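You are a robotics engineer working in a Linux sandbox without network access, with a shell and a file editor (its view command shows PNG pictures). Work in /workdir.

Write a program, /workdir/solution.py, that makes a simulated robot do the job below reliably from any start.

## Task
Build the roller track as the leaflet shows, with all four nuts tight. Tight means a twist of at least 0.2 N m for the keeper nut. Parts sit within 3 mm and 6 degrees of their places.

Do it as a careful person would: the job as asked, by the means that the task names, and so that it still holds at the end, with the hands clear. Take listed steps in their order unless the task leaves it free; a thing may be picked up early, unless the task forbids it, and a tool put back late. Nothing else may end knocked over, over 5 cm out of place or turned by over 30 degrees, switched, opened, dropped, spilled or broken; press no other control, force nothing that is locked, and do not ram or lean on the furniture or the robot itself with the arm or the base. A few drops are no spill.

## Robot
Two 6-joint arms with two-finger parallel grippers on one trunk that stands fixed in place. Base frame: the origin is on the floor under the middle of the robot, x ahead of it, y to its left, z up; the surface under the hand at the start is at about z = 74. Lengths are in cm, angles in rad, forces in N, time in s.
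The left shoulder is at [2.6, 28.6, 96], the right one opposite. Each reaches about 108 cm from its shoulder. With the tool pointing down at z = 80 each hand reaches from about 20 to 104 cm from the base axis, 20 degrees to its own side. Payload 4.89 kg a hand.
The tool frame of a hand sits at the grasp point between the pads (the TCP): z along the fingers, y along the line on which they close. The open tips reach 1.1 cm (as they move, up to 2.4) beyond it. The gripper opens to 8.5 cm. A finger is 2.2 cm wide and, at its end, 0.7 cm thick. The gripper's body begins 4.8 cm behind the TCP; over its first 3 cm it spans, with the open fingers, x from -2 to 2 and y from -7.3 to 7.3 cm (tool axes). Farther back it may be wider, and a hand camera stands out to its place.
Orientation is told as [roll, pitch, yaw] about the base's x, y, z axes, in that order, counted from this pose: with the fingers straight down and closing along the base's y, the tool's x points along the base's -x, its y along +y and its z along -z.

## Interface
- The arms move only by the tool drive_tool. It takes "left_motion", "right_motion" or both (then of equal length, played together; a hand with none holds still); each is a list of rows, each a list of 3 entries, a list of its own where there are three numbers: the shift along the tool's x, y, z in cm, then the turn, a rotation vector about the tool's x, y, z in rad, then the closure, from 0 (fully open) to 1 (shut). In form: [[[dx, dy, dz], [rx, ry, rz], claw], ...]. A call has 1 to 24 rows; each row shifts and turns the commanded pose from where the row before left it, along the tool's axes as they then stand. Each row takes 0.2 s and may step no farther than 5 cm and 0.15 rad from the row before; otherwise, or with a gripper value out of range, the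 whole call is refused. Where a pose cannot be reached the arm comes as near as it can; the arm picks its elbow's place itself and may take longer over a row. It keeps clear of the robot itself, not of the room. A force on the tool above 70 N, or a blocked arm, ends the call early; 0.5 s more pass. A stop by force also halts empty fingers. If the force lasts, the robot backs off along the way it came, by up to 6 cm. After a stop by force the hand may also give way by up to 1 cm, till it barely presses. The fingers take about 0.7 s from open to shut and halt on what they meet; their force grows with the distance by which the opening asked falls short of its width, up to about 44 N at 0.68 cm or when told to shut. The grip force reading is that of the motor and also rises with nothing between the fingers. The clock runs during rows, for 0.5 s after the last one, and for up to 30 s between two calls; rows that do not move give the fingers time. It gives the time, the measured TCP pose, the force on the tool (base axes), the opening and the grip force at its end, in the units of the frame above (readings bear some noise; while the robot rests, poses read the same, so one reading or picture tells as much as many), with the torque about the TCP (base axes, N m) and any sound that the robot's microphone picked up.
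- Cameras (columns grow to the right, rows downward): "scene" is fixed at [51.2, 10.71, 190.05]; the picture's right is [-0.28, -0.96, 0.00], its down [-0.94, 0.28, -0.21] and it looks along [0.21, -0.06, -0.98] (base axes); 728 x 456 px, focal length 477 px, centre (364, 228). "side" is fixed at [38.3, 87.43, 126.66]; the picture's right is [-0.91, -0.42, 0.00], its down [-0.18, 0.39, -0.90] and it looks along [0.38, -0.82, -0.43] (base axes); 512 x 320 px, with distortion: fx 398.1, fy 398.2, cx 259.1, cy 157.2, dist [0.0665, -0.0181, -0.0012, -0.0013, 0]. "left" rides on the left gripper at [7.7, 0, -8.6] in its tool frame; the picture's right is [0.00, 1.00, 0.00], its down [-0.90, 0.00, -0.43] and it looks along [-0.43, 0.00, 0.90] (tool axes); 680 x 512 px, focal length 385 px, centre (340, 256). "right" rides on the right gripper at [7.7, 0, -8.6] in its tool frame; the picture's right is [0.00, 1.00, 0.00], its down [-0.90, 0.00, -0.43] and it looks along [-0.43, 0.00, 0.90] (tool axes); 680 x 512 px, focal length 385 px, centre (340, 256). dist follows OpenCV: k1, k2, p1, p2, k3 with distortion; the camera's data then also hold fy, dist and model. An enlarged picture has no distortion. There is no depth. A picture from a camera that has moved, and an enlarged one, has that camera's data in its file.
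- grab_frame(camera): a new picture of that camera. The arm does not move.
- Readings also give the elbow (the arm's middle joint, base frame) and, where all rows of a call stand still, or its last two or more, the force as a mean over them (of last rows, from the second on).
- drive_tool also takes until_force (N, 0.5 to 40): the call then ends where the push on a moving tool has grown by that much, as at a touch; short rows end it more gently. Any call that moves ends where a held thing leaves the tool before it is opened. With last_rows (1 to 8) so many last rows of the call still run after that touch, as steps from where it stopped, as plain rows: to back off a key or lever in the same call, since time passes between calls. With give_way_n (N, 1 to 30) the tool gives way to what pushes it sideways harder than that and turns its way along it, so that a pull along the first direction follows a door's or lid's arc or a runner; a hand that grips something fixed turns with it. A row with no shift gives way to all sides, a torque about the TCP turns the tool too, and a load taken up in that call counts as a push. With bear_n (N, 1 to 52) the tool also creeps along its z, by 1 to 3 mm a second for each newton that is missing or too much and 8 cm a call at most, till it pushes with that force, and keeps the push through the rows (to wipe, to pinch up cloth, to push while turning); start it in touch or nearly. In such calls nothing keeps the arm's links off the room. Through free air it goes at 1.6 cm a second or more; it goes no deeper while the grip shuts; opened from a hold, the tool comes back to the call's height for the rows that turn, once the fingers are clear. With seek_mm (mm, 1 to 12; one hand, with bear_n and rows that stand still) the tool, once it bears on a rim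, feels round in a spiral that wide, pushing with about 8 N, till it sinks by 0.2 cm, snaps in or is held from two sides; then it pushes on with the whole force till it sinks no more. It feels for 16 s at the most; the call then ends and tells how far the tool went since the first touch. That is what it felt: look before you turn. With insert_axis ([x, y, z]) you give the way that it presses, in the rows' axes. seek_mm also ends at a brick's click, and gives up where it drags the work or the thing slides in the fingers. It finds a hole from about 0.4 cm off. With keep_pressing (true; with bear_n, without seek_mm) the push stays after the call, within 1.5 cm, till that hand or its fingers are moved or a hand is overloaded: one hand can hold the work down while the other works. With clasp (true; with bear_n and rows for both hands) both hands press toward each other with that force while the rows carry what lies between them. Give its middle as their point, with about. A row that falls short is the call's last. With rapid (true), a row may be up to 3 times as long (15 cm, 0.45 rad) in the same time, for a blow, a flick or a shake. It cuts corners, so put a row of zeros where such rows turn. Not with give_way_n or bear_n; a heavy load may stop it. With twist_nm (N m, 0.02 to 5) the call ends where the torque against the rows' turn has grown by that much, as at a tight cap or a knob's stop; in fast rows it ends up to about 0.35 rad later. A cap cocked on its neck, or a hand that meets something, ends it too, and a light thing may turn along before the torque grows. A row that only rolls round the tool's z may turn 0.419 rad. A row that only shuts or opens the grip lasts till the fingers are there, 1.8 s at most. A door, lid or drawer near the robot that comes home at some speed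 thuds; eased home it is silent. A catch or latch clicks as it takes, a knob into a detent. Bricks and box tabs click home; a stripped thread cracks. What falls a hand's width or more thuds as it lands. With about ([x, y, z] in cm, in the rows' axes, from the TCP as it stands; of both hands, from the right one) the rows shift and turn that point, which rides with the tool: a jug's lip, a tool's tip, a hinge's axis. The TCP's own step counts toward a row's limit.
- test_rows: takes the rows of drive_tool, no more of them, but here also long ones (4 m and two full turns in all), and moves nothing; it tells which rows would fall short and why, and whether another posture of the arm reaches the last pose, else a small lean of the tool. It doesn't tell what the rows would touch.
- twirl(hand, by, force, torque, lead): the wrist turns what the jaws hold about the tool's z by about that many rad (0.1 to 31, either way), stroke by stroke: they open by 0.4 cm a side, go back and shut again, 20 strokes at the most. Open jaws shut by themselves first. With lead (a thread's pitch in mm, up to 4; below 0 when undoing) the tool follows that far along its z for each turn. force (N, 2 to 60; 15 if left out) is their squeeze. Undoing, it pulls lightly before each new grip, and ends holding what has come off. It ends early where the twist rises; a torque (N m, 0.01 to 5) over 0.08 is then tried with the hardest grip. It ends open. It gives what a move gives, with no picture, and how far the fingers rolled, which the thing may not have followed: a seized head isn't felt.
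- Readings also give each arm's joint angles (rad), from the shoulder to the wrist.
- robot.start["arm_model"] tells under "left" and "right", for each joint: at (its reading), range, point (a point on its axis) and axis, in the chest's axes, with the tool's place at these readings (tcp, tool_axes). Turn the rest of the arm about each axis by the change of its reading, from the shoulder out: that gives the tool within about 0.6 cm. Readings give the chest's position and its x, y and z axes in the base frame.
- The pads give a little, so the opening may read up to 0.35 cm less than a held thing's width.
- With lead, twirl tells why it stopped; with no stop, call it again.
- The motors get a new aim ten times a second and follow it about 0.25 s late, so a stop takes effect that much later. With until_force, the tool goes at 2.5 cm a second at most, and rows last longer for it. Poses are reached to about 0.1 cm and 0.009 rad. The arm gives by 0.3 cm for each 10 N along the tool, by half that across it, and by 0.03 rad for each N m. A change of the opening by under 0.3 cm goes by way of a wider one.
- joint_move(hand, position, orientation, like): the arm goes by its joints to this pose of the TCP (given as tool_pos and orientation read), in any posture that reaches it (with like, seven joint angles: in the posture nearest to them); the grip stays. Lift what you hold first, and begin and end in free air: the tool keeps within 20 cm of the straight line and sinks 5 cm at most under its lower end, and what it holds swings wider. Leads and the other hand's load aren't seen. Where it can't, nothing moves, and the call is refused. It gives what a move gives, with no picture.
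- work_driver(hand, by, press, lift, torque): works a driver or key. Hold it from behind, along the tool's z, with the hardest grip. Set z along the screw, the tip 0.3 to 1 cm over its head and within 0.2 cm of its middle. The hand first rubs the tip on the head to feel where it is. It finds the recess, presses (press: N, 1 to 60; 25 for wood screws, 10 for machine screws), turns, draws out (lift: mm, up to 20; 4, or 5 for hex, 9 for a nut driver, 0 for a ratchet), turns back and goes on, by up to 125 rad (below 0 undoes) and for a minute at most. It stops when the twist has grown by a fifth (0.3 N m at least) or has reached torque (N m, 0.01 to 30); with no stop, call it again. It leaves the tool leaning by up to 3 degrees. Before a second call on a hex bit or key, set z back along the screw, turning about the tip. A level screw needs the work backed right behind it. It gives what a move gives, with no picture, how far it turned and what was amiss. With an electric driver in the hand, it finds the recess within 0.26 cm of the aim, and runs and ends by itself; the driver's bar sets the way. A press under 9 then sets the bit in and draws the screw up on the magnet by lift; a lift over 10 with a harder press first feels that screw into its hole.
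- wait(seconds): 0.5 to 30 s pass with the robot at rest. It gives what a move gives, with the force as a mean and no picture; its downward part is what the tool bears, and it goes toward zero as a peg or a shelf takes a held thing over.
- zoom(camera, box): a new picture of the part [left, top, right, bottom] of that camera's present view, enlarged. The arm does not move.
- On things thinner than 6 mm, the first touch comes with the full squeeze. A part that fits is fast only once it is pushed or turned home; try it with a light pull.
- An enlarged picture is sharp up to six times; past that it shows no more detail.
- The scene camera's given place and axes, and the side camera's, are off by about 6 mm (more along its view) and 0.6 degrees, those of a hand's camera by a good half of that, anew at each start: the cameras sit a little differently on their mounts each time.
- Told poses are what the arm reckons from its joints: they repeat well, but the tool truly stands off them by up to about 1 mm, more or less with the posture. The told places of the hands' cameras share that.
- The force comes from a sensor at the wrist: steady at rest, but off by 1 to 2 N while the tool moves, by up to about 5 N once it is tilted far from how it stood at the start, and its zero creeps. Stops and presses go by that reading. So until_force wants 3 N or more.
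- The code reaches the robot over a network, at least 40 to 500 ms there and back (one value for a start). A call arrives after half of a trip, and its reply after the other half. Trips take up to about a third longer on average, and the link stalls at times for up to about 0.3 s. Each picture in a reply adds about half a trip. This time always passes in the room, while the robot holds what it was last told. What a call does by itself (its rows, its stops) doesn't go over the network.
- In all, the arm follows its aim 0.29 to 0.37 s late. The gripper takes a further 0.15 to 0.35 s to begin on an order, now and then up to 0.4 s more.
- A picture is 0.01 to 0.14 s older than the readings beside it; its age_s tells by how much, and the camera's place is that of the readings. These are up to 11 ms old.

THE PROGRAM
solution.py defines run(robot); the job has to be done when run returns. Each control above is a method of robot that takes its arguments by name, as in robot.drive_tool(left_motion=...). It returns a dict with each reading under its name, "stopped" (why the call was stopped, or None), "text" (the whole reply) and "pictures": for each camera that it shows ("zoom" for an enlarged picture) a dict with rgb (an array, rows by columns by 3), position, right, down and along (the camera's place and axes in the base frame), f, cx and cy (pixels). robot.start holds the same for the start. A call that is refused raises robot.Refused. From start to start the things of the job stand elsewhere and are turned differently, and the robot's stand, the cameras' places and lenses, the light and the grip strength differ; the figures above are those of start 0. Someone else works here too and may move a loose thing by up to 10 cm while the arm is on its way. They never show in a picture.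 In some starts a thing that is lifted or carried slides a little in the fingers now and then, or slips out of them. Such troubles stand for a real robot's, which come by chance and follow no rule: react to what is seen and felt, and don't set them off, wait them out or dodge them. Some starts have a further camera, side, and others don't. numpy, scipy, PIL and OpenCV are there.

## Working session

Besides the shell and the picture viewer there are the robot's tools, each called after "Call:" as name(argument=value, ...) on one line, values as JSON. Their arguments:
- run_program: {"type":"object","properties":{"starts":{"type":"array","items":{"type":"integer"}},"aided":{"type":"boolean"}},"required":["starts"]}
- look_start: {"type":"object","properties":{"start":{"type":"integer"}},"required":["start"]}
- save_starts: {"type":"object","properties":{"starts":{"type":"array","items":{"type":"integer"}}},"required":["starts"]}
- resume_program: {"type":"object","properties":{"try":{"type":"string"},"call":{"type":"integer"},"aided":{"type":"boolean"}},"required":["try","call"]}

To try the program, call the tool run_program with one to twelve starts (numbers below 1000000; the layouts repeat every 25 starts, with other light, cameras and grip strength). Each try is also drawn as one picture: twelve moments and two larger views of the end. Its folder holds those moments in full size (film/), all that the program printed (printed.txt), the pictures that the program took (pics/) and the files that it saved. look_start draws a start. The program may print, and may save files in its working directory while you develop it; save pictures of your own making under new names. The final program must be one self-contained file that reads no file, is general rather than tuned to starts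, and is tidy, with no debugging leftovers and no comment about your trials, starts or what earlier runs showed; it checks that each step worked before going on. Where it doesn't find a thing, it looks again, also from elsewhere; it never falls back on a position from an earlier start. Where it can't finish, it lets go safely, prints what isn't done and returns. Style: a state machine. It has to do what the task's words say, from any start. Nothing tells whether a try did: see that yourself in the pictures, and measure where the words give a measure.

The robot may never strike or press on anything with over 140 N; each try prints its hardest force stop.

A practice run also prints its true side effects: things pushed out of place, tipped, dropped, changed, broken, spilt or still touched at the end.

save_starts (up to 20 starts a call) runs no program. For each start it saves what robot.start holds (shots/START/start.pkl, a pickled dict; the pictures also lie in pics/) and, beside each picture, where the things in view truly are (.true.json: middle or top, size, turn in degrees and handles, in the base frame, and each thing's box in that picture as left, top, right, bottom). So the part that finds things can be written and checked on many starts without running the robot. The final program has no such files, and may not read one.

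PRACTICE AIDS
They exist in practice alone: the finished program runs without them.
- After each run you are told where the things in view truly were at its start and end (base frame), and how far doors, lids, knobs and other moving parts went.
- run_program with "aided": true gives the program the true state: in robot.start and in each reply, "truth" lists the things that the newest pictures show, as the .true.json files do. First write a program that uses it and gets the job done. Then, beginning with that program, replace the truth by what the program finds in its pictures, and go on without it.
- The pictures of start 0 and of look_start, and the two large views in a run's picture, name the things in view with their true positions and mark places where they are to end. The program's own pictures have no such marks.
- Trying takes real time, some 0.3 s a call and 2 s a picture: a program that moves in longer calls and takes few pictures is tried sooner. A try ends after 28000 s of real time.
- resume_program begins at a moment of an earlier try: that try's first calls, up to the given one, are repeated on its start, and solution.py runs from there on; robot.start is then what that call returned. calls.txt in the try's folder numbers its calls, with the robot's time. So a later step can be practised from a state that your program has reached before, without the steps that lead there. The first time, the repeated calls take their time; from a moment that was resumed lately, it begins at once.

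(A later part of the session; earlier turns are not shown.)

```bash
cd /workdir && cat src/h_plan.py
```

```text
# ----------------------------------------------------------------------------------------------
# Choosing what to take, how to hold it and where to put it.
# ----------------------------------------------------------------------------------------------

PICK_SWEEP, RELEASE_SWEEP = 0.35, 0.3  # how far each finger stands off the part, at the least
HOVER = 0.35  # how far above its entry a part is lined up
NUT_TILT = 0.14  # how far the hand may tilt while it turns a nut
Move = collections.namedtuple("Move", "cost arm part width pick room goal seat is_slide", defaults=[False])
Grasps = collections.namedtuple("Grasps", "poses widths costs")
Holds = collections.namedtuple("Holds", "cost tool room")


def tilt_of(T):
    return np.arccos(np.clip(-T[..., 2, 2], -1, 1))


def is_in_close_view(points):
    """Which points in the tool's frame the hand's camera sees from about straight on."""
    local = apply(inv(MOUNT), points)
    return abs(local[:, 1] / local[:, 2] + 0.35) < 0.18


@functools.lru_cache(None)
def grasps(kind, offsets=None):
    """Ways to hold a kind of part, up to its likenesses, as tool poses in its frame."""
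    pad = np.array([(x, 0, z) for x in np.arange(-1.05, 1.1, 0.1) for z in np.arange(-3.55, -0.1, 0.1)])
    length = np.eye(3)[kind.half.argmax()]
    steepest = 45 if kind.is_long else 90 if kind in (GUIDE, STOP) else 180
    angles = np.r_[-steepest:steepest + 1:7.5, (-5, -2.5, 2.5, 5) if kind is NUT else ()]
    found = []
    ways = [(pinch, -X if pinch is Z else rot(angle * pinch) @ -Z)
            for pinch in kind.pinches for angle in np.radians([0] if pinch is Z else angles)]
    for pinch, ahead in ways:
        R = np.array([np.cross(pinch, ahead), pinch, ahead]).T
        width, face = 2 * kind.half @ pinch, (kind.shape.high @ pinch - 0.02) * Y
        for depth, offset in itertools.product(kind.depths, offsets or kind.offsets):
            is_for_turning_over = kind is NUT and offset != 0
            if is_for_turning_over and not 0.5 < ahead @ Z < 0.9:
                continue
            tip = depth * R[:, 2] + offset * length
            contact = (pad + face) @ R.T + tip
            contact = contact[kind.shape.distance(contact) < 0.02]
            G = pose(tip - finger_tip(width) * R[:, 2], R)
            x, _, z = apply(inv(G), kind.skin).T
            if len(contact) > (24 if is_for_turning_over else 35) and not (z < -4.2 - 3 * ramp(abs(x), 2.5, 5)).any():
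                lever = norm(contact.mean(0) * (1 - pinch))
                is_blind = kind is BAR and not is_in_close_view(apply(inv(G), BAR_HOLES)).any()
                found.append((G, width, math.log(500 / len(contact)) + 0.25 * lever + 0.02 * lever ** 2 + 2.5 * is_blind))
    return Grasps(*[np.array(column) for column in zip(*found)])


def holds(relief, arm, kind, T, sweep, rise=1.5, among=slice(None), ways=None):
    """For each grasp, the best way for an arm to hold a part at T with it, and to lift it by so much."""
    poses, widths, _ = ways or grasps(kind)
    tools = kind.likenesses(T)[:, None] @ poses
    tilt, lean = tilt_of(tools), abs(tools[..., 2, 1])
    possible = np.zeros(tilt.shape, bool)
    possible[:, among] = True
    possible &= (tilt < 1.1) & (lean < 0.6)
    possible[possible] = arm.reaches(shifted(tools[possible], rise * Z), 0.2)
    spare, roll, _ = arm.posture(tools[possible])
    strain = np.where(possible, 2 * tilt + 2 * tilt ** 2 + 2 * lean, np.inf)
    strain[possible] += 0.05 * abs(roll) + ramp(abs(roll), 2.4, 3) + 0.4 * ramp(spare, 2.5, 0.5)
    every = np.arange(len(poses))
    found = Holds(np.full(len(poses), np.inf), tools[0].copy(), np.zeros(len(poses), int))
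    for choice, width in itertools.product(strain.argsort(0), set(widths)):
        k = every[(strain[choice, every] < found.cost) & (widths == width)]
        if len(k):
            room = relief.grade_arm(arm, tools[choice[k], k], hand_points(width, sweep))
            room *= relief.has_room(arm, arm.within_reach(shifted(tools[choice[k], k], (CRUISE + 1) * Z)))
            cost = strain[choice[k], k] + np.array([np.inf, 1.2, 0.3, 0])[room]
            better = cost < found.cost[k]
            k = k[better]
            found.cost[k], found.tool[k], found.room[k] = cost[better], tools[choice[k], k], room[better]
    return found


def cheapest(moves):
    return min((move for move in moves if move and np.isfinite(move.cost)), key=lambda move: move.cost, default=None)


def is_by_plate(points):
    return (abs(points[:, :2]) < PLATE.high[:2] + 4).all(1).any()


def gets_shut_in(world, arms, part):
    """Whether a part would be hard to pick up once the seats that may come before its own are filled."""
    if not is_by_plate(apply(inv(world.plate) @ part.pose, part.kind.skin)):
        return False
    built = [Part(kind, world.plate @ seat) for kind in KINDS[:KINDS.index(part.kind) + 1] for seat in kind.seats]
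    relief = Relief(world.plate, world.fixtures() + [other.body for other in built if not world.are_near(part, other, 0.4)])
    return all(holds(relief, arm, part.kind, part.pose, PICK_SWEEP).room.max() < 2 for arm in arms)


def remembered(method):
    """Makes a planner's method work out each answer only once."""
    def recall(self, *arguments):
        if (method, arguments) not in self.memory:
            self.memory[method, arguments] = method(self, *arguments)
        return self.memory[method, arguments]
    return recall


class Planner:
    """Plans the next move of a part of one kind, in the world as it stands, without some of its parts."""

    def __init__(self, world, arms, kind, without=()):
        self.world, self.arms, self.kind, self.without = world, arms, kind, list(without)
        self.grasps = grasps(kind)
        self.memory = {}

    @remembered
    def relief(self, part):
        return self.world.relief([part, *self.without])

    @remembered
    def picks(self, arm, part):
        """Holds of a part where it lies. Failures stir their costs, so that others get a turn."""
        relief = self.relief(part)
        found = holds(relief, arm, self.kind, part.pose, PICK_SWEEP)
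        is_buried = relief.lay(self.kind, part.pose)[2, 3] > part.place[2] + 1.2 and any(
            other.place[2] > part.place[2] and self.world.are_near(part, other, 0.5)
            for other in self.world.loose() if other not in [part, *self.without])
        stir = np.random.default_rng(part.failures).random(len(found.cost)) * 0.5 * part.failures
        return found._replace(cost=found.cost + stir + (np.inf if is_buried else 0))

    @remembered
    def puts(self, arm, seat):
        """Holds of a part in a seat, unless something lies over it."""
        world, kind = self.world, self.kind
        goal = world.seat_pose(kind, seat)
        found = holds(self.relief(None), arm, kind, goal, RELEASE_SWEEP, kind.entry + HOVER)
        loose = Relief(world.plate, [part.body for part in world.loose() if part not in self.without])
        extra = np.inf if loose.headroom(apply(goal, kind.skin), 1).min() < 0 else 0
        if kind is NUT:
            extra += np.where(tilt_of(found.tool) < NUT_TILT, 8 * tilt_of(found.tool), np.inf)
        return found._replace(cost=found.cost + extra)

    def move(self, arm, part, puts, seat, extra=0.0):
        """The best move that takes a part and ends in one of the given holds."""
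        picks = self.picks(arm, part)
        cost = picks.cost + self.grasps.costs + puts.cost + extra
        k = cost.argmin()
        cost = cost[k] + 0.005 * norm(picks.tool[k, :3, 3] - puts.tool[k, :3, 3]) + 0.2 * self.arms.index(arm)
        return Move(cost, arm, part, self.grasps.widths[k], picks.tool[k], picks.room[k], puts.tool[k], seat)

    def direct(self, parts, seats):
        """A move straight to a seat; the hardest seat comes first, while there is a choice of parts."""
        moves = [cheapest(self.move(arm, part, self.puts(arm, seat), seat) for arm in self.arms for part in parts)
                 for seat in seats]
        return max(filter(None, moves), key=lambda move: move.cost, default=None)

    def spots(self, part, towards, rest):
        """Some spots on the free table, the handiest first, each as a list of poses that rest there."""
        world, kind = self.world, self.kind
        cells = np.array([(x, y, 0) for x in np.arange(-21, 18, 3.0) for y in np.arange(-48, 49, 3.0)])
        places = apply(world.plate, cells)
        reach = np.array([norm((places - arm.base)[:, :2]) for arm in self.arms]).max(0)
        cost = 0.3 * norm(places - part.place) + norm(places - towards) + 3 * np.maximum(reach - 84, 0)
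        yaws = np.arange(0, kind.yaws(rest).max() + 0.01, np.pi / 4)
        ring = np.array([rot(angle * Z)[0] for angle in np.arange(12) * np.pi / 6])
        used = []
        for k in np.argsort(cost):
            if len(used) < 24 and all(norm(cells[k] - cell) > 5 for cell in used):
                poses = []
                for T in [pose(cells[k], rot(yaw * Z)) @ rest for yaw in yaws]:
                    outline = apply(T, kind.skin[:100]) * (1, 1, 0)
                    rim = apply(world.plate, np.vstack([outline, *(outline + 3 * ring[:, None])]))
                    is_apart = outline[:, 0].min() > TABLE_TOP[0, 0] + 3 and not is_by_plate(outline)
                    if is_apart and self.relief(part).headroom(rim, 2).min() > -0.05:
                        poses.append(world.plate @ T)
                if poses:
                    used.append(cells[k])
                    yield poses

    def relay(self, part, seats, rest):
        """A move to a spot on the table, from where the part can go on to one of the seats, if any are given."""
        onward = [(arm, self.puts(arm, seat).cost + self.grasps.costs) for arm in self.arms for seat in seats]
        takers = {arm: np.isfinite(self.picks(arm, part).cost) for arm in self.arms}
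        if not any(map(np.any, takers.values())) or (seats and not any(np.isfinite(c).any() for _, c in onward)):
            return None
        towards = self.world.seat_pose(self.kind, seats[0])[:3, 3] if seats else part.place
        hold_at = functools.partial(holds, self.relief(part), kind=self.kind, sweep=PICK_SWEEP)
        moves = []
        for poses in self.spots(part, towards, rest):
            for T in poses:
                later = min([(cost + hold_at(arm, T=T, among=np.isfinite(cost)).cost).min() for arm, cost in onward],
                            default=0.0)
                if np.isfinite(later):
                    moves += [self.move(arm, part, hold_at(arm, T=T, among=among), None, later)
                              for arm, among in takers.items()]
            if sum(np.isfinite(move.cost) for move in moves) >= 4:
                break
        return cheapest(moves)

    def slide(self, part):
        """A move that draws a bar over the table by one end, to where it can be lifted."""
        relief, ends = self.relief(part), grasps(BAR, BAR_ENDS)
        core = apply(part.pose, BAR.skin[:300] * (0.6, 0.97, 0))
        picks = [(arm, holds(relief, arm, BAR, part.pose, PICK_SWEEP, 0.5, ways=ends)) for arm in self.arms]
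        picks = sorted([(found.cost[k] + ends.costs[k], arm, found.tool[k], found.room[k]) for arm, found in picks
                        for k in np.flatnonzero(np.isfinite(found.cost))], key=lambda pick: pick[0])
        moves = []
        for shift in sorted(grid(24, 3.0, *unit(part.pose[:3, :2].T * (1, 1, 0))), key=norm)[1:]:
            path = np.linspace(0, 1, 2 + int(2 * norm(shift)))[:, None] * shift
            is_off_table = apply(relief.back, core + shift)[:, 0].min() < TABLE_TOP[0, 0]
            if len(moves) > 8 or not picks or is_off_table or relief.headroom(core + path[1:, None], 0).min() < 0:
                continue
            later = min((holds(relief, arm, BAR, shifted(part.pose, shift), PICK_SWEEP).cost + self.grasps.costs).min()
                        for arm in self.arms)
            for cost, arm, tool, room in picks[:60 * np.isfinite(later)]:
                tools = shifted(np.array([tool] * len(path)), path)
                if arm.reaches(tools).all() and relief.grade_arm(arm, tools, hand_points(ends.widths[0], PICK_SWEEP)).all():
                    moves.append(Move(cost + later + 0.1 * norm(shift), arm, part, ends.widths[0], tool, room, tools[-1], None, True))
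                    break
        return cheapest(moves)

    def parking(self, move, hold):
        """A tool pose that has a part on or just over the free table, with the hold that the hand has on it."""
        way = Grasps(hold[None], np.array([move.width]), np.zeros(1))
        for gap, rest in itertools.product((0.2, 0.6, 1.2), self.kind.rests):
            for T in itertools.chain.from_iterable(self.spots(move.part, move.part.place, rest)):
                found = holds(self.relief(move.part), move.arm, self.kind, shifted(T, gap * Z), RELEASE_SWEEP, ways=way)
                if np.isfinite(found.cost[0]):
                    return found.tool[0]
        return None


def candidate_moves(world, arms, kind):
    """Moves towards filling a kind's seats, or None for each way that is barred, in the order of preference."""
    parts, seats = world.loose(kind), world.free_seats(kind)
    for part in parts:
        if part.stud is not None:
            yield Planner(world, arms, kind, [part]).direct([part], [part.stud])
    parts = [part for part in parts if part.stud is None]
    planner = Planner(world, arms, kind)
    for part in world.loose():
        if part.stud is None and gets_shut_in(world, arms, part):
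            yield planner.direct([part], seats) if part.kind is kind else None
            yield Planner(world, arms, part.kind).relay(part, [], part.kind.rests[0])
    yield planner.direct(parts, seats)
    for rest, part in itertools.product(kind.rests, parts):
        yield planner.relay(part, seats, rest)
    sites = parts + [Part(kind, world.seat_pose(kind, seat)) for seat in seats]
    for other in sorted(world.loose(), key=lambda other: (other.shifts, other not in parts, -other.place[2])):
        if other.stud is None and other.shifts < 6 and any(world.are_near(site, other, 4) for site in sites):
            planner = Planner(world, arms, other.kind)
            for rest in other.kind.rests:
                yield planner.relay(other, [], rest)
            if other.kind is BAR:
                yield planner.slide(other)


def plan(world, arms, kind):
    """The next move: freeing a part, to a seat, by way of the table, turning a part over, or clearing the way."""
    return next(filter(None, candidate_moves(world, arms, kind)), None)
```

```bash
cd /workdir && cat src/i_job.py
```

```text
# ----------------------------------------------------------------------------------------------
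# The job, as a state machine.
# ----------------------------------------------------------------------------------------------

PITCH = 1.25  # mm
TIGHT, TIGHT_ENOUGH = 0.35, 0.26  # N m: the torque for the nuts, and the least that will do if the fingers slip
PLATE_FOUND = 0.42  # the share of the plate's edges that has to show
NUT_START = 0.74  # how far above its seat a nut meets the thread
MOST_MOVES, MOST_SEARCHES, MOST_TRIES = 80, 4, 3


def backward(tool):
    """The way out of a grip: as nearly up as the pads allow."""
    return unit(Z - tool[2, 1] * tool[:3, 1])


def torque_reached(report):
    """The torque that the report of a twirl tells of."""
    slipped_at = re.search(r"at about ([\d.]+) N m", report)
    return TIGHT if "torque asked for" in report else float(slipped_at[1]) if slipped_at else 0.0


def told_sight(picture):
    """A picture with the camera's pose as the robot tells it."""
    return Sight(picture, pose(picture["position"], np.transpose([picture[k] for k in ("right", "down", "along")])))


class Job:
    """Each state is a method that returns the next state. Between moves, the hands are at cruising height."""

    def __init__(self, robot):
        self.robot, self.readings = robot, dict(robot.start)
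        self.arms = [Arm(robot, self.readings, side) for side in ("right", "left")]
        self.world = World()
        self.overviews = [robot.start["pictures"]["scene"]]  # pictures to look for the plate in
        self.overview = None  # the one that shows it best
        self.move = None
        self.hold = None  # the tool's pose in the frame of the part that is being moved
        self.target = None  # the pose that this part is to get
        self.goal = None  # the tool's pose that gives it that
        self.hint = None  # where to look first for something that has gone astray
        self.inspected = 0  # how many kinds of parts have been checked as a whole
        self.moves = self.searches = self.tries = 0

    def run(self):
        state = self.locate
        while state:
            try:
                state = state()
            except self.robot.Refused as refusal:
                self.note(f"a call was refused: {refusal}")
                state = None if state == self.finish else self.finish

    # Helpers

    def note(self, text):
        print(f"{self.readings['clock']:6.0f} s  {text}")

    def park(self, arm):
        if norm(arm.tool[:3, 3] - arm.home[:3, 3]) > 3:
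            arm.drive(route(self.world, arm, arm.home) or [arm.aim])

    def travel(self, arm, goal, load=None):
        """Takes a hand to cruising height above a pose, with the other arm out of the way."""
        poses = route(self.world, arm, goal, load)
        if poses is None:
            return False
        for other in self.arms:
            if other is not arm:
                self.park(other)
        return arm.drive(poses)

    def busy_first(self):
        return sorted(self.arms, key=lambda arm: arm is not self.move.arm)

    def view(self, arms, target, distance, direction):
        """A list with a picture of a point in the plate's frame, or an empty one if no hand gets there."""
        world = self.world
        for arm, T in viewpoints(world, arms, apply(world.plate, target), distance, world.plate[:3, :3] @ direction)[:6]:
            arm.aim_fingers(FULL_OPENING)
            if self.travel(arm, T):
                return [arm.look()]
        return []

    def scan(self, sides, offset=0):
        """Pictures of the halves of the table."""
        sights = []
        for side in sides:
            for x, y in ((-12, 24), (-12, 47), (11, 47), (11, 24), (15, 0), (-15, 0))[:6 if side < 0 else 4]:
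                sights += self.view(self.arms[::-side], (x + offset, side * y - offset, 0), 31, (0.1 * offset, 0, -1))
        return sights

    def is_holding(self):
        """Whether the part is in the fingers; after a stop they first get time to close on nothing."""
        arm = self.move.arm
        if self.readings["stopped"] and arm.claw == 1:
            arm.set_fingers(0)
        return arm.claw == 1 and -0.6 < arm.opening - self.move.width < 0.25

    def height_left(self):
        return self.move.arm.tool[2, 3] - self.goal[2, 3]

    def watch(self):
        """Looks how the part sits in the fingers, and sets the goal by that; tells whether it could be made out."""
        world, move = self.world, self.move
        part, sight = move.part, move.arm.look()
        merit, T = fit_held(part.kind, self.hold, sight, world.bodies())
        if merit > FAINT:
            self.hold = inv(T) @ sight.tool
        part.pose, target = sight.tool @ inv(self.hold), self.target
        if move.seat is not None:
            plate = realign(world, sight, [other.body for other in (part, *world.parts)])
            target = part.kind.nearest(plate @ part.kind.seats[move.seat], target)
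        self.goal = target @ self.hold
        return merit > FAINT

    def can_seat(self):
        """Whether the hold, as it now is, will do to bring the part into its seat."""
        arm, kind = self.move.arm, self.move.part.kind
        poses = shifted(np.array([self.goal] * 2), np.outer((0.25, kind.entry), Z))
        room = self.world.relief().grade_arm(arm, poses, hand_points(self.move.width))
        off_axis = norm(inv(self.hold)[:2, 3])
        is_askew = kind is NUT and (tilt_of(self.goal) > NUT_TILT + 0.03 or off_axis > 0.25)
        return room.min() > 0 and arm.reaches(poses, -0.1).all() and not is_askew

    def withdraw(self):
        """Opens the fingers a little and takes them up to cruising height."""
        arm = self.move.arm
        if arm.claw == 1:
            arm.set_fingers(max(self.move.width, arm.opening) + 2 * RELEASE_SWEEP)
        if self.world.height(arm.aim[:3, 3]) < 2 * CRUISE:
            arm.go(arm.within_reach(shifted(arm.aim, 2.5 * backward(arm.aim))[None])[0], 1.0)
        self.travel(arm, arm.aim)

    def setback(self, text, is_lost=False):
        """Ends a move that went wrong, and has the place looked at again."""
        part = self.move.part
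        self.note(f"{part.kind.name}: {text}")
        part.failures += 1
        self.hint, self.inspected = part.place, max(self.inspected - is_lost, 0)
        if is_lost and part in self.world.parts:
            self.world.parts.remove(part)
        self.withdraw()
        return self.search

    def slipped(self):
        self.move.part.pose = self.move.arm.tool @ inv(self.hold)
        return self.setback("it slipped out of the fingers", is_lost=True)

    # States: finding things

    def locate(self):
        """Finds the plate and the leaflet roughly."""
        world, sights = self.world, [told_sight(picture) for picture in self.overviews]
        plate, shown, self.overview = max([(*match_plate(sight, guess_plate(sight)[1], 2.5), sight) for sight in sights],
                                          key=lambda entry: entry[1])
        if shown < PLATE_FOUND:
            return self.step_aside
        world.plate = pose((*plate[:2, 3], TABLE_HEIGHT), plate[:3, :3])
        self.overview.camera = world.plate @ inv(plate) @ self.overview.camera
        world.leaflet = find_leaflet([self.overview], world.plate)
        choose_homes(world, self.arms)
        return self.survey

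    def step_aside(self):
        """Draws the hands back from over the table, and takes new pictures with every camera."""
        self.world.plate = None
        self.searches += 1
        if self.searches > MOST_SEARCHES:
            return self.finish
        for arm in self.arms:
            out = (arm.tool[:3, 3] - arm.base) * (1, 1, 0)
            arm.go(pose(arm.base + unit(out) * max(norm(out) - 10, 36) + 16 * Z, arm.aim[:3, :3]), 4.0)
        self.overviews = [self.robot.grab_frame(camera=name)["pictures"][name] for name in self.robot.start["pictures"]]
        return self.locate

    def survey(self):
        """Looks over the whole table from close by, calibrates the hands' cameras and finds the parts."""
        world, sights, close = self.world, [], []
        for arm in self.arms:
            sights += self.scan([arm.outward])
            for angle in (-1.3, 0.3, 1.9):
                close += self.view([arm], (0, 4 * arm.outward, 2), 26, rot(-arm.outward * angle * Z) @ (0.4, 0, -1))
        sights += close
        for arm in self.arms:
            own = [sight for sight in sights if sight.arm is arm] or [arm.look()]
            arm.tint = np.median([table_tint(sight) for sight in own], 0)
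            arm.mount = pose(np.median([find_fingers(sight)[:3, 3] for sight in own[:4]], 0), MOUNT[:3, :3])
            for sight in own:
                sight.camera = sight.tool @ arm.mount
        if not close:
            return self.step_aside
        rough = best([match_plate(sight, world.plate, 3.0)[::-1] for sight in close])[1]
        plate = calibrate(sights, rough, [(LEAFLET, world.leaflet)])
        if support(PLATE, plate, close) < PLATE_FOUND:
            return self.step_aside
        self.overview.camera = plate @ inv(world.plate) @ self.overview.camera
        world.plate = plate
        world.leaflet = find_leaflet([self.overview, *sights], plate)
        review(world, sights, TABLE_TOP)
        self.note(f"found {len(world.parts)} parts")
        return self.choose

    def search(self):
        """Looks about the place of a mishap, and if that doesn't help, over the whole table from new angles."""
        world, hint, self.hint = self.world, self.hint, None
        if hint is not None:
            target = apply(inv(world.plate), hint) * (1, 1, 0)
            sights = [sight for side in SIDES for sight in self.view(self.busy_first(), target, 30, (0.1, 0.35 * side, -1))]
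            review(world, sights, around(world, hint, 25))
        if hint is None or world.missing(self.move.part.kind):
            review(world, self.scan(SIDES, 3 * (-1) ** self.searches * ((self.searches + 1) // 2)), TABLE_TOP)
        return self.choose

    def choose(self):
        """Picks the next move, in the leaflet's order."""
        world = self.world
        complete = len(list(itertools.takewhile(lambda kind: not world.free_seats(kind), KINDS)))
        self.inspected = min(self.inspected, complete)
        self.moves += 1
        if self.inspected == len(KINDS) or self.moves > MOST_MOVES:
            return self.finish
        if self.inspected < complete:
            return self.inspect
        move = plan(world, self.arms, KINDS[complete]) if world.loose(KINDS[complete]) else None
        if move is None:
            self.searches += 1
            return self.search if self.searches <= MOST_SEARCHES else self.finish
        self.move, self.tries = move, 0
        self.hold = inv(move.part.pose) @ move.pick
        self.target = move.goal @ inv(self.hold)
        return self.approach

    # States: moving a part

    def approach(self):
        """Brings the hand above the part and looks whether it's still there."""
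        world, move = self.world, self.move
        arm, part, before = move.arm, move.part, move.part.pose
        arm.aim_fingers(move.width + 2 * (PICK_SWEEP + (0, 0, 0.2, 0.6)[move.room]))
        if not self.travel(arm, shifted(move.pick, (8 if part.kind is BAR else 3) * backward(move.pick))):
            return self.setback("no way to it")
        if not recognise(world, part, [arm.look()]):
            part.pose = before
            return self.setback("not where it was", is_lost=True)
        distance, angle = part.kind.apart(before, part.pose)
        part.pose = part.kind.nearest(part.pose, before)
        return self.grip if distance < 0.3 and angle < 0.1 else self.choose

    def grip(self):
        """Lowers the fingers round the part and shuts them."""
        arm, part = self.move.arm, self.move.part
        pick = part.pose @ self.hold
        above = arm.within_reach(shifted(pick, 3 * backward(pick))[None])[0]
        arm.drive([*line(arm.aim, above), *line(above, pick, 1.0)], until_force=TOUCH)
        if norm(arm.tool[:3, 3] - pick[:3, 3]) > 0.3:
            return self.setback("something is in the fingers' way")
        arm.home_in(pick, 0.07)
        self.hold = inv(part.pose) @ arm.tool
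        arm.set_fingers(0)
        if not self.is_holding():
            return self.setback("the fingers missed it")
        self.hold[:3, 3] -= (self.hold[:3, 3] @ self.hold[:3, 1]) * self.hold[:3, 1]
        self.world.parts.remove(part)
        if part.stud is not None:
            return self.tighten
        return self.slide if self.move.is_slide else self.carry

    def slide(self):
        """Draws the part over the table."""
        self.move.arm.go(self.target @ self.hold, 1.0, until_force=3 * TOUCH)
        return self.let_go

    def carry(self):
        move = self.move
        load = apply(inv(self.hold), move.part.kind.skin[:150])
        arrived = self.travel(move.arm, self.target @ self.hold, load)
        if not self.is_holding():
            return self.slipped()
        if not arrived:
            return self.put_aside
        return self.set_down if move.seat is None else self.line_up

    def put_aside(self):
        """Gives up the part's target for a spot on the table, from where it can be taken afresh."""
        move = self.move
        part = move.part
        self.note(f"{part.kind.name}: to be taken afresh")
        part.pose = move.arm.tool @ inv(self.hold)
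        part.failures += 1
        self.tries += 1
        goal = Planner(self.world, self.arms, part.kind).parking(move, self.hold)
        if goal is None or self.tries > MOST_TRIES + 2:
            self.lower()
            return self.setback("put down where the hand was", is_lost=True)
        self.move, self.target = move._replace(seat=None), goal @ inv(self.hold)
        return self.carry

    def lower(self):
        """Lowers what the hand holds till something takes its weight."""
        arm = self.move.arm
        arm.shift(-self.world.height(arm.aim[:3, 3]) * Z, 1.0, until_force=TOUCH)

    def set_down(self):
        """Puts the part on the table."""
        arm = self.move.arm
        self.watch()
        above, below = shifted(self.goal, 3 * Z), shifted(self.goal, -1.5 * Z)
        arm.drive([*line(arm.aim, above), *line(above, below, 0.5)], until_force=TOUCH)
        return self.let_go

    def let_go(self):
        """Leaves the part on the table, and looks how it lies."""
        arm, part = self.move.arm, self.move.part
        if not self.is_holding():
            return self.slipped()
        part.pose = arm.tool @ inv(self.hold)
        self.withdraw()
        self.world.parts.append(part)
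        part.shifts += 1
        if not recognise(self.world, part, [arm.look()]):
            return self.setback("not where it was put", is_lost=True)
        self.note(f"{part.kind.name} set down on the table")
        return self.choose

    def line_up(self):
        """Brings the part just above its seat, by sight."""
        arm, kind = self.move.arm, self.move.part.kind
        for _ in range(5):
            if not self.is_holding():
                return self.slipped()
            if not (self.watch() and self.can_seat()):
                return self.put_aside
            above = shifted(self.goal, (kind.entry + HOVER) * Z)
            if norm(above[:3, 3] - arm.tool[:3, 3]) < 0.35 and angle_between(above, arm.tool) < 0.03:
                arm.home_in(above, 0.045, apply(inv(self.hold), kind.half * Y))
                return self.insert
            arm.go(above, 1.0, until_force=TOUCH)
        return self.put_aside

    def insert(self):
        """Slides the part home, or a nut onto its stud; where it lands on a rim, it feels for the hole."""
        arm, kind = self.move.arm, self.move.part.kind
        arm.shift(-(self.height_left() + 0.25) * Z, 0.3 if kind is NUT else 0.5, until_force=TOUCH)
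        if kind is not NUT and self.height_left() > 0.2 and self.is_holding():
            arm.drive([arm.aim] * 2, bear_n=10, seek_mm=4, insert_axis=(-arm.aim[2, :3]).tolist())
        if not self.is_holding():
            return self.slipped()
        if kind is NUT and abs(self.height_left() - NUT_START) < 0.25:
            return self.tighten
        if kind is not NUT and self.height_left() < 0.35:
            return self.confirm
        arm.shift((kind.entry + HOVER - self.height_left()) * Z, 1.0)
        self.tries += 1
        return self.line_up if self.tries < MOST_TRIES else self.put_aside

    def tighten(self):
        """Runs a nut down its stud till the torque is reached."""
        arm, part = self.move.arm, self.move.part
        for _ in range(6):
            arm.take_in(self.robot.twirl(hand=arm.side, by=25, torque=TIGHT, lead=PITCH), True)
            if self.readings["stopped"]:
                break
        arm.aim_fingers(arm.opening)
        if torque_reached(self.readings["stopped"] or "") < TIGHT_ENOUGH:
            part.pose = self.target
            return self.setback("it didn't get tight", is_lost=True)
        return self.confirm

    def confirm(self):
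        """Lets go, and looks whether the part sits in its place."""
        world, move = self.world, self.move
        part = move.part
        self.withdraw()
        sight = move.arm.look()
        part.pose = world.seat_pose(part.kind, move.seat)
        realign(world, sight, [other.body for other in (part, *world.parts)])
        if not is_seated(world, part.kind, move.seat, [sight]):
            return self.setback("not in its place", is_lost=True)
        part.seat, part.stud = move.seat, None
        world.parts.append(part)
        self.note(f"{part.kind.name} in place")
        self.searches = 0
        return self.choose

    # States: checking and ending

    def inspect(self):
        """Checks the parts that have been built in and could have been knocked out again."""
        world = self.world
        parts = [part for part in world.parts if part.seat is not None and not world.is_locked(part)]
        sights = [sight for side in SIDES if parts
                  for sight in self.view(self.busy_first(), (0, 9 * side, 4), 25, (0.2, 0, -1))]
        for sight in sights:
            realign(world, sight, [part.body for part in world.parts])
        for part in parts:
            views = showing(sights, part.kind, part.pose, world.bodies([part]), 0.6)
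            if views and not is_seated(world, part.kind, part.seat, views, [part]):
                self.note(f"{part.kind.name}: no longer in its place")
                world.parts.remove(part)
                self.move, self.hint = self.move._replace(part=part), part.place
                return self.search
        self.inspected += 1
        return self.choose

    def finish(self):
        """Lets go of anything still held, clears the hands away and tells what is left undone."""
        if self.world.plate is None:
            print("Not done: the base plate wasn't found, so nothing was built.")
            return None
        for kind in KINDS:
            if self.world.free_seats(kind):
                print(f"Not done: {len(self.world.free_seats(kind))} of the {kind.name}s not in place.")
        if self.move and self.is_holding():
            self.lower()
            self.withdraw()
        for arm in self.arms:
            self.park(arm)
        return None


def run(robot):
    Job(robot).run()
```

```bash
cd /workdir && cat dev/trace.py dev/tr.sh dev/rl.py dev/drop.py dev/dry.py dev/v5.py
```

```text
# ---- development wrapper ----
import pickle, time, os, traceback
_LOG = open('trace.txt', 'w')
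def _f(v, n=2): return np.round(np.asarray(v, float), n).tolist()
def log(*a):
    print(*a, file=_LOG); _LOG.flush()
class _Spy:
    def __init__(s, robot): s.r = robot; s.n = 0; s.start = robot.start; s.Refused = robot.Refused
    def __getattr__(s, name):
        fn = getattr(s.r, name)
        def call(**k):
            s.n += 1
            r = fn(**k)
            _replies.append((name, k, {a: (b if a != 'pictures' else {c: {x: y for x, y in p.items() if x != 'rgb'} for c, p in b.items()}) for a, b in r.items() if a not in ('text', 'truth')}))
            if name in ('grab_frame', 'zoom'):
                _truths[s.n] = r.get('truth')
                log(f'  #{s.n} {name} {k}'); return r
            side = k.get('hand') or ('left' if 'left_motion' in k else 'right')
            rows = k.get(side + '_motion', [])
            o = {a: (b if a != 'insert_axis' and a != 'about' else _f(b)) for a, b in k.items() if 'motion' not in a}
            extra = {a: b for a, b in r.items() if not a.startswith(('left', 'right', 'chest')) and a not in ('clock', 'stopped', 'text', 'pictures', 'truth')}
            log(f"  #{s.n} {name} {side[0]} rows {len(rows)} claw {round(rows[-1][2], 2) if rows else ''} {o} t={r.get('clock')} pos {r.get(side + '_tool_pos')} F {r.get(side + '_ft_force')} M {r.get(side + '_torque')} op {r.get(side + '_opening')} {r['stopped'] or ''} {extra or ''}")
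            return r
        return call
_looks = []; _truths = {}; _replies = []
_look = Arm.look
def _look2(self):
    s = _look(self)
    _looks.append((self.robot.n, self.side, s.tool, self.mount, self.tint, self.opening, s.f, s.centre)); s.n = self.robot.n
    return s
Arm.look = _look2
_held = fit_held
def fit_held(kind, hold, sight, others):
    m, T = _held(kind, hold, sight, others)
    E = sight.tool @ inv(hold); R = sight.tool[:3, :3]
    log('    held', kind.name, round(m, 2), 'shift', _f(R.T @ (T[:3, 3] - E[:3, 3]), 3), 'turn', _f(R.T @ rotvec(T @ inv(E)), 3))
    _events.append(('held', sight.n, kind.name, T, E))
    tr = _truths.get(sight.n) or []
    tr = tr.get('things', []) if isinstance(tr, dict) else tr
    tr = [t for t in tr if t['name'] == kind.name and norm(np.array(t['centre']) - T[:3, 3]) < 3]
    if tr: log('    truth-fit', _f(R.T @ (np.array(tr[0]['centre']) - T[:3, 3])), 'truth-expected', _f(R.T @ (np.array(tr[0]['centre']) - E[:3, 3])), 'tilt', tr[0]['tilt'])
    return m, T
_events = []
_rec = recognise
def recognise(world, part, sights):
    b = part.pose; ok = _rec(world, part, sights); o = world.bodies([part])
    log('    recognise', part.kind.name, ok, _f(part.place), 'moved', _f(part.kind.apart(b, part.pose), 3), 'merit', round(credibility(world, part.kind, part.pose, clearest(sights, part.kind, part.pose, o, 3), o), 2))
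    _events.append(('rec', sights[0].n, part.kind.name, part.pose, b))
    return ok
_exs = examine_seat
def examine_seat(world, kind, seat, sights, without=()):
    m, T = _exs(world, kind, seat, sights, without)
    log('    seat', kind.name, seat, round(m, 2), _f(apply(inv(world.seat_pose(kind, seat)), T[:3, 3])))
    return m, T
_home = Arm.home_in
def _home2(self, T, *a):
    e0 = T[:3, 3] - self.tool[:3, 3]; r = _home(self, T, *a)
    log('    home_in', _f(e0, 3), '->', _f(T[:3, 3] - self.tool[:3, 3], 3), _f(rotvec(T @ inv(self.tool)), 4)); return r
Arm.home_in = _home2
_ins = Job.insert
def insert(self):
    r = _ins(self); log(f'    inserted, left {self.height_left():.2f}'); return r
Job.insert = insert
def _note(self, text):
    log(f"* {self.readings['clock']:.0f} {text}")
    if ':' in text: _issues.append(f"{self.readings['clock']:.0f} {text}")
_issues = []
Job.note = _note
def _dump(job):
    w = job.world
    return dict(plate=w.plate, leaflet=w.leaflet, parts=[(p.kind.name, p.pose, p.seat, p.failures) for p in w.parts], studs=[p.stud for p in w.parts], target=job.target, counts=(job.inspected, job.hint, job.tries), shifts=[p.shifts for p in w.parts], arms=[(a.side, a.mount, a.tint, a.home, a.keep_off, a.claw) for a in job.arms], hold=job.hold,
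                move=job.move and (job.move.arm.side, job.move.part.kind.name, job.move.part.pose, *job.move[3:]), goal=getattr(job, 'goal', None))
def _restore(job, d):
    K = {k.name: k for k in KINDS}; w = job.world
    w.plate, w.leaflet = d['plate'], d['leaflet']
    for name, T, seat, failures in d['parts']:
        p = Part(K[name], T); p.seat = seat; p.failures = failures; w.parts.append(p)
    for a, v in zip(job.arms, d['arms']): _, a.mount, a.tint, a.home, a.keep_off, a.claw = v
    job.hold, job.goal, job.target = d['hold'], d['goal'], d['target']; job.inspected, job.hint, job.tries = d['counts']
    for p, v in zip(w.parts, d['studs']): p.stud = v
    if d['move']:
        side, name, T, *rest = d['move']
        part = next((p for p in w.parts if p.kind.name == name and np.allclose(p.pose, T)), None) or Part(K[name], T)
        job.move = Move(0, next(a for a in job.arms if a.side == side), part, *rest)
RESUME = None
STOP_AT = None
def run(robot):
    spy = _Spy(robot); states = []
    if RESUME:
        past = pickle.load(open(f'/workdir/runs/{RESUME[0]}/states.pkl', 'rb'))
        name, d = [(name, d) for n, name, d in past['states'] if n == RESUME[1]][0]
        spy.start = {**past['start'], **{k: v for k, v in robot.start.items() if k != 'pictures'}}; spy.n = RESUME[1]
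    job = Job(spy); state = job.locate
    if RESUME:
        _restore(job, d); state = getattr(job, name)
    try:
        while state:
            m = job.move
            log(f'[{spy.n}] {state.__name__}' + (f' {m.part.kind.name} {_f(m.part.place, 1)} -> {m.seat} {m.arm.side} cost {m.cost:.1f} w {m.width} room {m.room} tilt {math.degrees(math.acos(min(1, -m.pick[2, 2]))):.0f}/{math.degrees(math.acos(min(1, -m.goal[2, 2]))):.0f} hold {_f(job.hold[:3, 3])}' if state.__name__ == 'approach' else ''))
            states.append((spy.n, state.__name__, _dump(job)))
            if STOP_AT and STOP_AT(job, state.__name__): break
            state = state()
    except Exception:
        log(traceback.format_exc()); print(traceback.format_exc()[-600:])
    pickle.dump(dict(states=states, replies=_replies, looks=_looks, truths=_truths, events=_events, start={k: v for k, v in spy.start.items()}), open('states.pkl', 'wb'))
    print('; '.join(_issues)[:500])
    print('clock', job.readings['clock'], 'calls', spy.n, 'placed', sum(p.seat is not None for p in job.world.parts))
    import resource; log('MB', resource.getrusage(resource.RUSAGE_SELF).ru_maxrss // 1000, 'cpu', time.process_time())
#!/bin/bash
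# tr.sh run from to
sed -n "$2,$3p" /workdir/runs/$1/trace.txt | grep -v 'grab_frame' | sed -e 's/the commanded pose.*//; s/drive_tool //; s/stopped in row/STOP/; s/the force on the tool changed by as much as was asked/force/; s/ (right hand)//; s/ (left hand)//; s/ M \[[^]]*\]//; s/{.until_force.: 5.0}/UF/; s/ {} / /; s/rows /r/; s/claw /c/' | cut -c1-${4:-170}
from lib import *
def load_run(name):
    return pickle.load(open(f'/workdir/runs/{name}/states.pkl','rb'))
class J: pass
def world_at(run,n=None,name=None,idx=None):
    if idx is None:
        idx=[i for i,(k,nm,d) in enumerate(run['states']) if (n is None or k==n) and (name is None or nm==name)][-1]
    d=run['states'][idx][2]
    w=World(); w.plate,w.leaflet=d['plate'],d['leaflet']
    for nm,T,seat,f in d['parts']:
        p=Part(KIND[nm],T); p.seat=seat; p.failures=f; w.parts.append(p)
    r=dict(run['start']); arms=[Arm(None,r,'right'),Arm(None,r,'left')]
    for a,v in zip(arms,d['arms']): _,a.mount,a.tint,a.home,a.keep_off,a.claw=v
    return w,arms,d
def sight_at(name,run,n):
    e=[l for l in run['looks'] if l[0]==n][0]
    _,side,tool,mount,tint,op,f,c=e
    files=sorted((f for f in glob.glob(f'/workdir/runs/{name}/pics/*.png') if not os.path.basename(f).startswith('000') and ('left' in f or 'right' in f)),key=lambda f:int(os.path.basename(f).split('_')[0]))
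    fn=files[[l[0] for l in run['looks']].index(n)+len(files)-len(run['looks'])]; assert side in fn
    a=FakeArm(side); a.tool=tool; a.mount=mount; a.tint=tint
    s=Sight(dict(rgb=np.array(Image.open(fn).convert('RGB')),f=f,cx=c[0]+.5,cy=c[1]+.5),tool@mount,[(hand_shape(round(op,1)),tool)],a); s.n=n
    return s
from dry import *
def dropped(n,kind,rng):
    w,arms=make(n)
    for k in KINDS[:KINDS.index(kind)+1]:
        ps=[p for p in w.parts if p.kind is k]; seats=rng.permutation(len(k.seats))
        m=len(ps) if k is not kind else len(ps)-1
        for p,s in zip(ps[:m],seats): p.seat=int(s); p.pose=w.seat_pose(k,s)
    part=w.loose(kind)[0]; rel=w.relief([part])
    for _ in range(3000):
        rest=kind.rests[rng.integers(len(kind.rests))]
        c=np.array([rng.uniform(-16,12),rng.uniform(-34,44),0])
        T=w.plate@pose(c,rot(rng.uniform(0,6.28)*Z))@rest
        if kind.is_long: T=w.plate@pose(c*(1,0.5,1),rot(rng.normal()*0.4*Z))@rest
        T=rel.lay(kind,shifted(T,10*Z))
        if overlaps(kind,T,w.bodies([part])): continue
        if not kind.is_long:
            P=apply(T,kind.skin*0.7); h=rel.headroom(P,0)-P[:,2]
            if np.ptp(h)>0.15 or w.height(T[:3,3])>9: continue
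        P=apply(T,kind.skin)
        if any((sh.distance(apply(inv(B),P))<-0.06).any() for sh,B in w.bodies([part])): continue
        if min(sh.distance(apply(inv(B),P)).min() for sh,B in w.bodies([part]))>1.0: continue
        part.pose=T; return w,arms,part
if __name__=='__main__':
    kind=KINDS[int(sys.argv[1])]; bad=0; N=int(sys.argv[2])
    for seed in range(N):
        rng=np.random.default_rng(seed); w,arms,part=dropped(int(rng.integers(20)),kind,rng)
        L0=inv(w.plate)@part.pose; t0=time.time(); out=dry(w,arms,[kind])
        fail=any('NO PLAN' in o or 'NOROUTE' in o for o in out); bad+=fail
        if fail or len(out)>3: print(seed,L0[:3,3].round(1),'up',L0[2,:3].round(1),'x',L0[:3,0].round(1),' | '.join(out)[:150],f'{time.time()-t0:.0f}s',flush=True)
    print(kind.name,'failed',bad,'of',N)
from rl import *
L=pickle.load(open('/workdir/dev/layouts.pkl','rb'))
PLATES={n:pose((85,round(P[1,3]/5)*5,74)) if abs(rotvec(P)[2])<0.2 else pose((64.5,-55,74),rot(-np.pi/4*Z)) for n,(P,_,_) in L.items()}
for n,v in pickle.load(open('/workdir/dev/calib.pkl','rb')).items(): PLATES[n]=shifted(v[0],(74-v[0][2,3])*Z)
def tpose(t):
    k=KIND[t['name']]; yaw=math.radians(t['yaw'])+(0 if k is STOP else np.pi/2)
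    return k,pose(t['centre'],rot(yaw*Z))
OVER=[]
POOL=collections.defaultdict(list)
for n,(P,_,ts) in L.items():
    for t in ts:
        k,T=tpose(t); POOL[k].append(inv(PLATES[n])@T)
def make(n,seed=None):
    w=World(); w.plate=PLATES[n]; w.leaflet=w.plate@inv(L[n][0])@L[n][1]
    r=dict(shot(n)); arms=[Arm(None,r,'right'),Arm(None,r,'left')]
    choose_homes(w,arms); rng=np.random.default_rng(seed or 0)
    if seed is None:
        for t in L[n][2]:
            k,T=tpose(t)
            if k is ROLLER and abs(T[2,3]-75.9)>0.05: T=w.relief().lay(k,T)
            w.parts.append(Part(k,T))
    for k in (BAR,ROLLER,STOP,GUIDE,BLOCK,NUT):
        while w.missing(k)>0:
            T=POOL[k][rng.integers(len(POOL[k]))]
            T=w.plate@shifted(T@turn(rng.normal()*(0.15 if k is BAR else 1)*Z),np.r_[rng.normal(size=2)*2,0]); T[2,3]=74+k.half[2]
            if norm(T[:2,3])>101: continue
            loc=apply(inv(w.plate)@T,k.skin)
            if loc[:,0].min()<-25: continue
            if w.relief().headroom(apply(T,k.skin)*(1,1,0)+74*Z,2).min()<-0.05: continue
            if any(w.are_near(Part(k,T),p,2.5) for p in w.parts if norm(p.place-T[:3,3])<25): continue
            w.parts.append(Part(k,T))
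    for a in arms: a.aim=a.home; a.readings[a.side+'_opening']=4
    return w,arms
def dry(w,arms,kinds=KINDS):
    out=[]; worst=0
    for kind in kinds:
        n=0
        while w.free_seats(kind):
            t0=time.time(); n+=1
            m=plan(w,arms,kind) if w.loose(kind) and n<16 else None
            worst=max(worst,time.time()-t0)
            if m is None: out.append(f'NO PLAN {kind.name} {w.free_seats(kind)} {[apply(inv(w.plate),p.place).round() for p in w.loose(kind)]}'); break
            G=inv(m.part.pose)@m.pick; a=m.arm
            a.aim_fingers(m.width+1.9)
            r=route(w,a,shifted(m.pick,3*backward(m.pick)))
            a.aim=m.pick; a.claw=1; w.parts.remove(m.part)
            r2=route(w,a,m.goal,apply(inv(G),m.part.kind.skin[:150]))
            if r2 and m.part.kind in (NUT,GUIDE,STOP):
                P=apply(inv(w.plate),np.array([T[:3,3] for A,B in zip(r2,r2[1:]) for T in line(A,B,0.5)])); OVER.append(round(float(norm(np.diff(P,axis=0))@(abs(P[1:,:2])<(6,11)).all(1))))
                assert max(norm(A[:3,3]-B[:3,3]) for A,B in zip(r2,r2[1:]))<5
            m.part.pose=m.goal@inv(G); m.part.seat=m.seat; w.parts.append(m.part)
            a.aim=shifted(m.goal,2.5*Z); r3=route(w,a,a.aim); a.aim=r3[-1] if r3 else a.aim; r4=route(w,a,a.home)
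            bad=''.join(str(i) for i,x in enumerate((r,r2,r3,r4)) if x is None)
            m.part.shifts+=m.seat is None
            if m.seat is None or bad or m.room<2 or m.cost>7 or (kind is NUT and tiltdeg(m.goal)>3):
                out.append(f"{m.part.kind.name.split()[1][:3]}>{'SLIDE' if m.is_slide else m.seat}{a.side[0]} c{m.cost:.1f} t{tiltdeg(m.pick)}/{tiltdeg(m.goal)} r{m.room}"+(f' NOROUTE{bad}' if bad else ''))
    return out+[f'{worst:.0f}s']
if __name__=='__main__':
    for arg in sys.argv[1:]:
        n,*seed=map(int,arg.split(':'))
        w,arms=make(n,*seed); print(arg,' | '.join(dry(w,arms)),flush=True)
    print(OVER)
    import resource; print('MB',resource.getrusage(resource.RUSAGE_SELF).ru_maxrss//1000)
from rl import *
name,n=sys.argv[1],int(sys.argv[2])
run=load_run(name); w,arms,d=world_at(run,n=n,name='grip')
side,kn,T,width,pick,*_=d['move']; part=[p for p in w.parts if np.allclose(p.pose,T)][0]
pick=T@d['hold']; print('pick',pick.round(2)); a=[a for a in arms if a.side==side][0]
rep=run['replies'][n]; print(rep[0],rep[2]['stopped'],rep[2][side+'_torque'],rep[2][side+'_ft_force'],rep[2][side+'_elbow'],rep[2][side+'_joint angles'])
a.readings.update(rep[2]); tool=a.tool; print(tool.round(2), a.opening)
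P=hand_points(round(a.opening,1))
for sh,B in w.bodies():
    dd=sh.distance(apply(inv(B)@tool,P)); k=dd.argmin()
    if dd[k]<3: print(B[:3,3].round(1),dd[k].round(2),P[k])
print('lowest',apply(tool,P)[:,2].min(), P[apply(tool,P)[:,2].argmin()]); print(a.posture(tool[None]))
ns=[l[0] for l in run['looks']]; s=sight_at(name,run,max(k for k in ns if k<=n))
draw(s,[(sh,B,(0,255,0)) for sh,B in w.bodies()[3:]],gain=1.5).save('m1.png')
```

```bash
cd /workdir && for s in 61 77 89; do echo == $s; grep -v "in place" runs/011_start$s/printed.txt | head -30; done
```

```text
== 61
104 bearing block: it slipped out of the fingers; 141 bearing block: to be taken afresh; 170 bearing block: something is in the fingers' way; 199 bearing block: it slipped out of the fingers; 238 bearing block: to be taken afresh; 461 track roller: it slipped out of the fingers; 573 track roller: no way to it; 587 track roller: no way to it; 605 track roller: no way to it; 625 track roller: no way to it; 705 keeper bar: it slipped out of the fingers; 777 keeper bar: it slipped out of the fingers
clock 1735.1 calls 566 placed 18
== 77
252 bearing block: the fingers missed it; 1294 guide roller: something is in the fingers' way
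clock 1409.2 calls 415 placed 18
== 89
144 bearing block: it slipped out of the fingers; 476 track roller: it slipped out of the fingers; 864 keeper nut: something is in the fingers' way; 889 keeper nut: it slipped out of the fingers; 1409 keeper nut: it slipped out of the fingers
clock 1753.4 calls 538 placed 18
```

```bash
cd /workdir && n=$(grep -n "no way to it" runs/011_start61/trace.txt | head -1 | cut -d: -f1); dev/tr.sh 011_start61 $((n-32)) $((n+50)) 150
```

```text
[261] confirm
  #262 l r1 c0.48 t=541.3 pos [85.04, -0.05, 79.42] F [-0.5, -0.3, 0.8] op 4.36  
  #263 l r3 c0.48 t=542.6 pos [85.01, -0.05, 81.9] F [-0.7, -0.4, 0.3] op 4.39  
  #264 l r5 c0.48 t=544.4 pos [84.98, 0.03, 85.99] F [-0.2, 0.5, -0.1] op 4.36  
    seat track roller 1 0.74 [0.01, 0.03, -0.0]
* 544 track roller in place
[265] choose
[265] approach track roller [86.5, 13.4, 76.9] -> None left cost 2.7 w 3.8 room 1 tilt 0/0 hold [0.0, 0.0, 1.77]
  #266 l r12 c0.47 t=551.8 pos [86.59, 13.41, 85.99] F [-0.8, -0.3, 0.6] op 4.49  
    recognise track roller True [86.51, 13.5, 76.78] moved [0.161, 0.005] merit 0.69
[267] grip
  #268 l r6 c0.47 UF t=556.0 pos [86.48, 13.5, 78.6] F [-0.6, 0.1, 1.0] op 4.49  
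    home_in [0.026, 0.003, -0.043] -> [0.026, 0.003, -0.043] [0.0041, 0.0014, -0.0016]
  #269 l r1 c1.0 t=557.9 pos [86.48, 13.5, 78.6] F [-0.8, -0.2, 0.6] op 3.8  
[269] carry
  #270 l r16 c1.0 t=561.9 pos [66.95, -20.98, 87.43] F [-0.6, 0.0, -3.2] op 3.8  
[270] set_down
    held track roller 0.76 shift [-0.015, 0.0, 0.042] turn [0.0, -0.005, -0.001]
  #272 l r12 c1.0 UF t=567.2 pos [67.02, -20.93, 77.66] F [-0.9, 0.7, -1.4] op 3.8 STOP 11: force; 
[272] let_go
  #273 l r1 c1.0 t=568.1 pos [67.02, -20.94, 77.66] F [-0.3, 0.6, -2.3] op 3.8  
  #274 l r1 c0.48 t=569.8 pos [67.02, -20.94, 77.66] F [-0.7, 0.0, 0.6] op 4.39  
  #275 l r3 c0.48 t=571.2 pos [67.0, -20.91, 80.13] F [-0.8, 0.1, -0.2] op 4.39  
  #276 l r6 c0.48 t=573.1 pos [67.02, -20.94, 85.94] F [-1.0, 0.5, -0.2] op 4.39  
    recognise track roller True [66.47, -20.88, 75.87] moved [0.566, 0.003] merit 0.62
* 573 track roller set down on the table
[277] choose
[277] approach track roller [66.5, -20.9, 75.9] -> 2 left cost 1.5 w 3.8 room 3 tilt 0/0 hold [0.0, -0.0, 1.77]
* 573 track roller: no way to it
  #278 l r3 c0.33 t=575.9 pos [67.0, -20.93, 88.44] F [-0.9, 0.0, -0.3] op 5.68  
  #279 l r2 c0.33 t=577.0 pos [66.99, -20.92, 88.42] F [-0.7, -0.2, -0.1] op 5.68  
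[279] search
  #280 l r4 c0.0 t=578.5 pos [65.83, -18.33, 93.69] F [-0.5, -0.2, 0.3] op 8.48  
  #282 l r23 c0.0 t=584.1 pos [34.89, 66.36, 109.93] F [-1.3, 0.6, 0.3] op 8.48  
  #283 r r9 c0.0 t=586.6 pos [65.94, -23.39, 93.57] F [-0.7, -0.8, 0.5] op 8.51  
    recognise keeper nut True [75.68, -28.41, 74.73] moved [0.061, 0.0] merit 0.95
    recognise keeper nut True [86.41, -23.31, 74.73] moved [0.071, 0.0] merit 0.96
    recognise track roller True [66.43, -20.87, 75.86] moved [0.034, 0.002] merit 0.73
[284] choose
[284] approach track roller [66.4, -20.9, 75.9] -> 2 left cost 1.5 w 3.8 room 3 tilt 0/0 hold [0.0, -0.0, 1.07]
* 587 track roller: no way to it
  #285 r r9 c0.0 t=590.3 pos [41.74, -28.91, 110.01] F [-0.2, -0.4, -0.3] op 8.51  
  #286 l r2 c0.33 t=592.0 pos [34.92, 66.38, 109.93] F [-0.7, 0.2, 0.6] op 5.68  
[286] search
  #287 l r23 c0.0 t=597.4 pos [65.83, -18.3, 93.65] F [-1.0, 0.3, 0.1] op 8.48  
  #289 l r23 c0.0 t=602.9 pos [34.95, 66.42, 109.89] F [-0.6, 0.3, 0.6] op 8.48  
  #290 r r9 c0.0 t=605.4 pos [65.89, -23.39, 93.56] F [-0.8, -0.6, 0.3] op 8.51  
    recognise keeper nut True [75.68, -28.39, 74.72] moved [0.019, 0.0] merit 0.95
    recognise keeper nut True [86.39, -23.31, 74.73] moved [0.022, 0.0] merit 0.96
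    recognise track roller True [66.44, -20.86, 75.86] moved [0.01, 0.002] merit 0.75
[291] choose
[291] approach track roller [66.4, -20.9, 75.9] -> 2 left cost 1.5 w 3.8 room 3 tilt 0/0 hold [0.0, -0.0, 1.77]
* 605 track roller: no way to it
  #292 r r9 c0.0 t=609.4 pos [41.73, -28.99, 109.98] F [-0.3, -0.5, 0.1] op 8.51  
  #293 l r2 c0.33 t=611.1 pos [34.97, 66.41, 109.91] F [-0.8, 0.6, -0.2] op 5.68  
[293] search
  #294 l r23 c0.0 t=616.6 pos [65.88, -18.32, 93.62] F [-1.0, 0.2, 0.2] op 8.48  
  #296 l r23 c0.0 t=622.2 pos [34.99, 66.36, 109.85] F [-0.5, -0.2, 0.3] op 8.48  
  #297 r r9 c0.0 t=624.7 pos [65.95, -23.43, 93.57] F [-0.5, -0.6, 0.4] op 8.51  
    recognise keeper nut True [75.7, -28.41, 74.71] moved [0.032, 0.0] merit 0.95
    recognise keeper nut True [86.43, -23.32, 74.71] moved [0.052, 0.0] merit 0.95
    recognise track roller True [66.45, -20.88, 75.85] moved [0.023, 0.001] merit 0.73
[298] choose
[298] approach track roller [66.5, -20.9, 75.9] -> 2 left cost 1.7 w 3.8 room 3 tilt 0/0 hold [0.0, -0.0, 1.47]
* 625 track roller: no way to it
  #299 r r9 c0.0 t=630.8 pos [41.7, -28.93, 109.95] F [-0.4, -0.3, 0.2] op 8.51  
  #300 l r2 c0.33 t=632.5 pos [34.97, 66.39, 109.96] F [-0.9, 0.5, 0.6] op 5.68  
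[300] search
  #301 l r23 c0.0 t=637.9 pos [65.86, -18.26, 93.56] F [-1.1, 0.2, 0.4] op 8.48  
  #303 l r23 c0.0 t=643.5 pos [34.92, 66.37, 109.97] F [-1.1, 0.1, 0.2] op 8.48  
  #304 r r9 c0.0 t=646.0 pos [65.93, -23.4, 93.6] F [-0.4, -1.1, 0.4] op 8.51  
```

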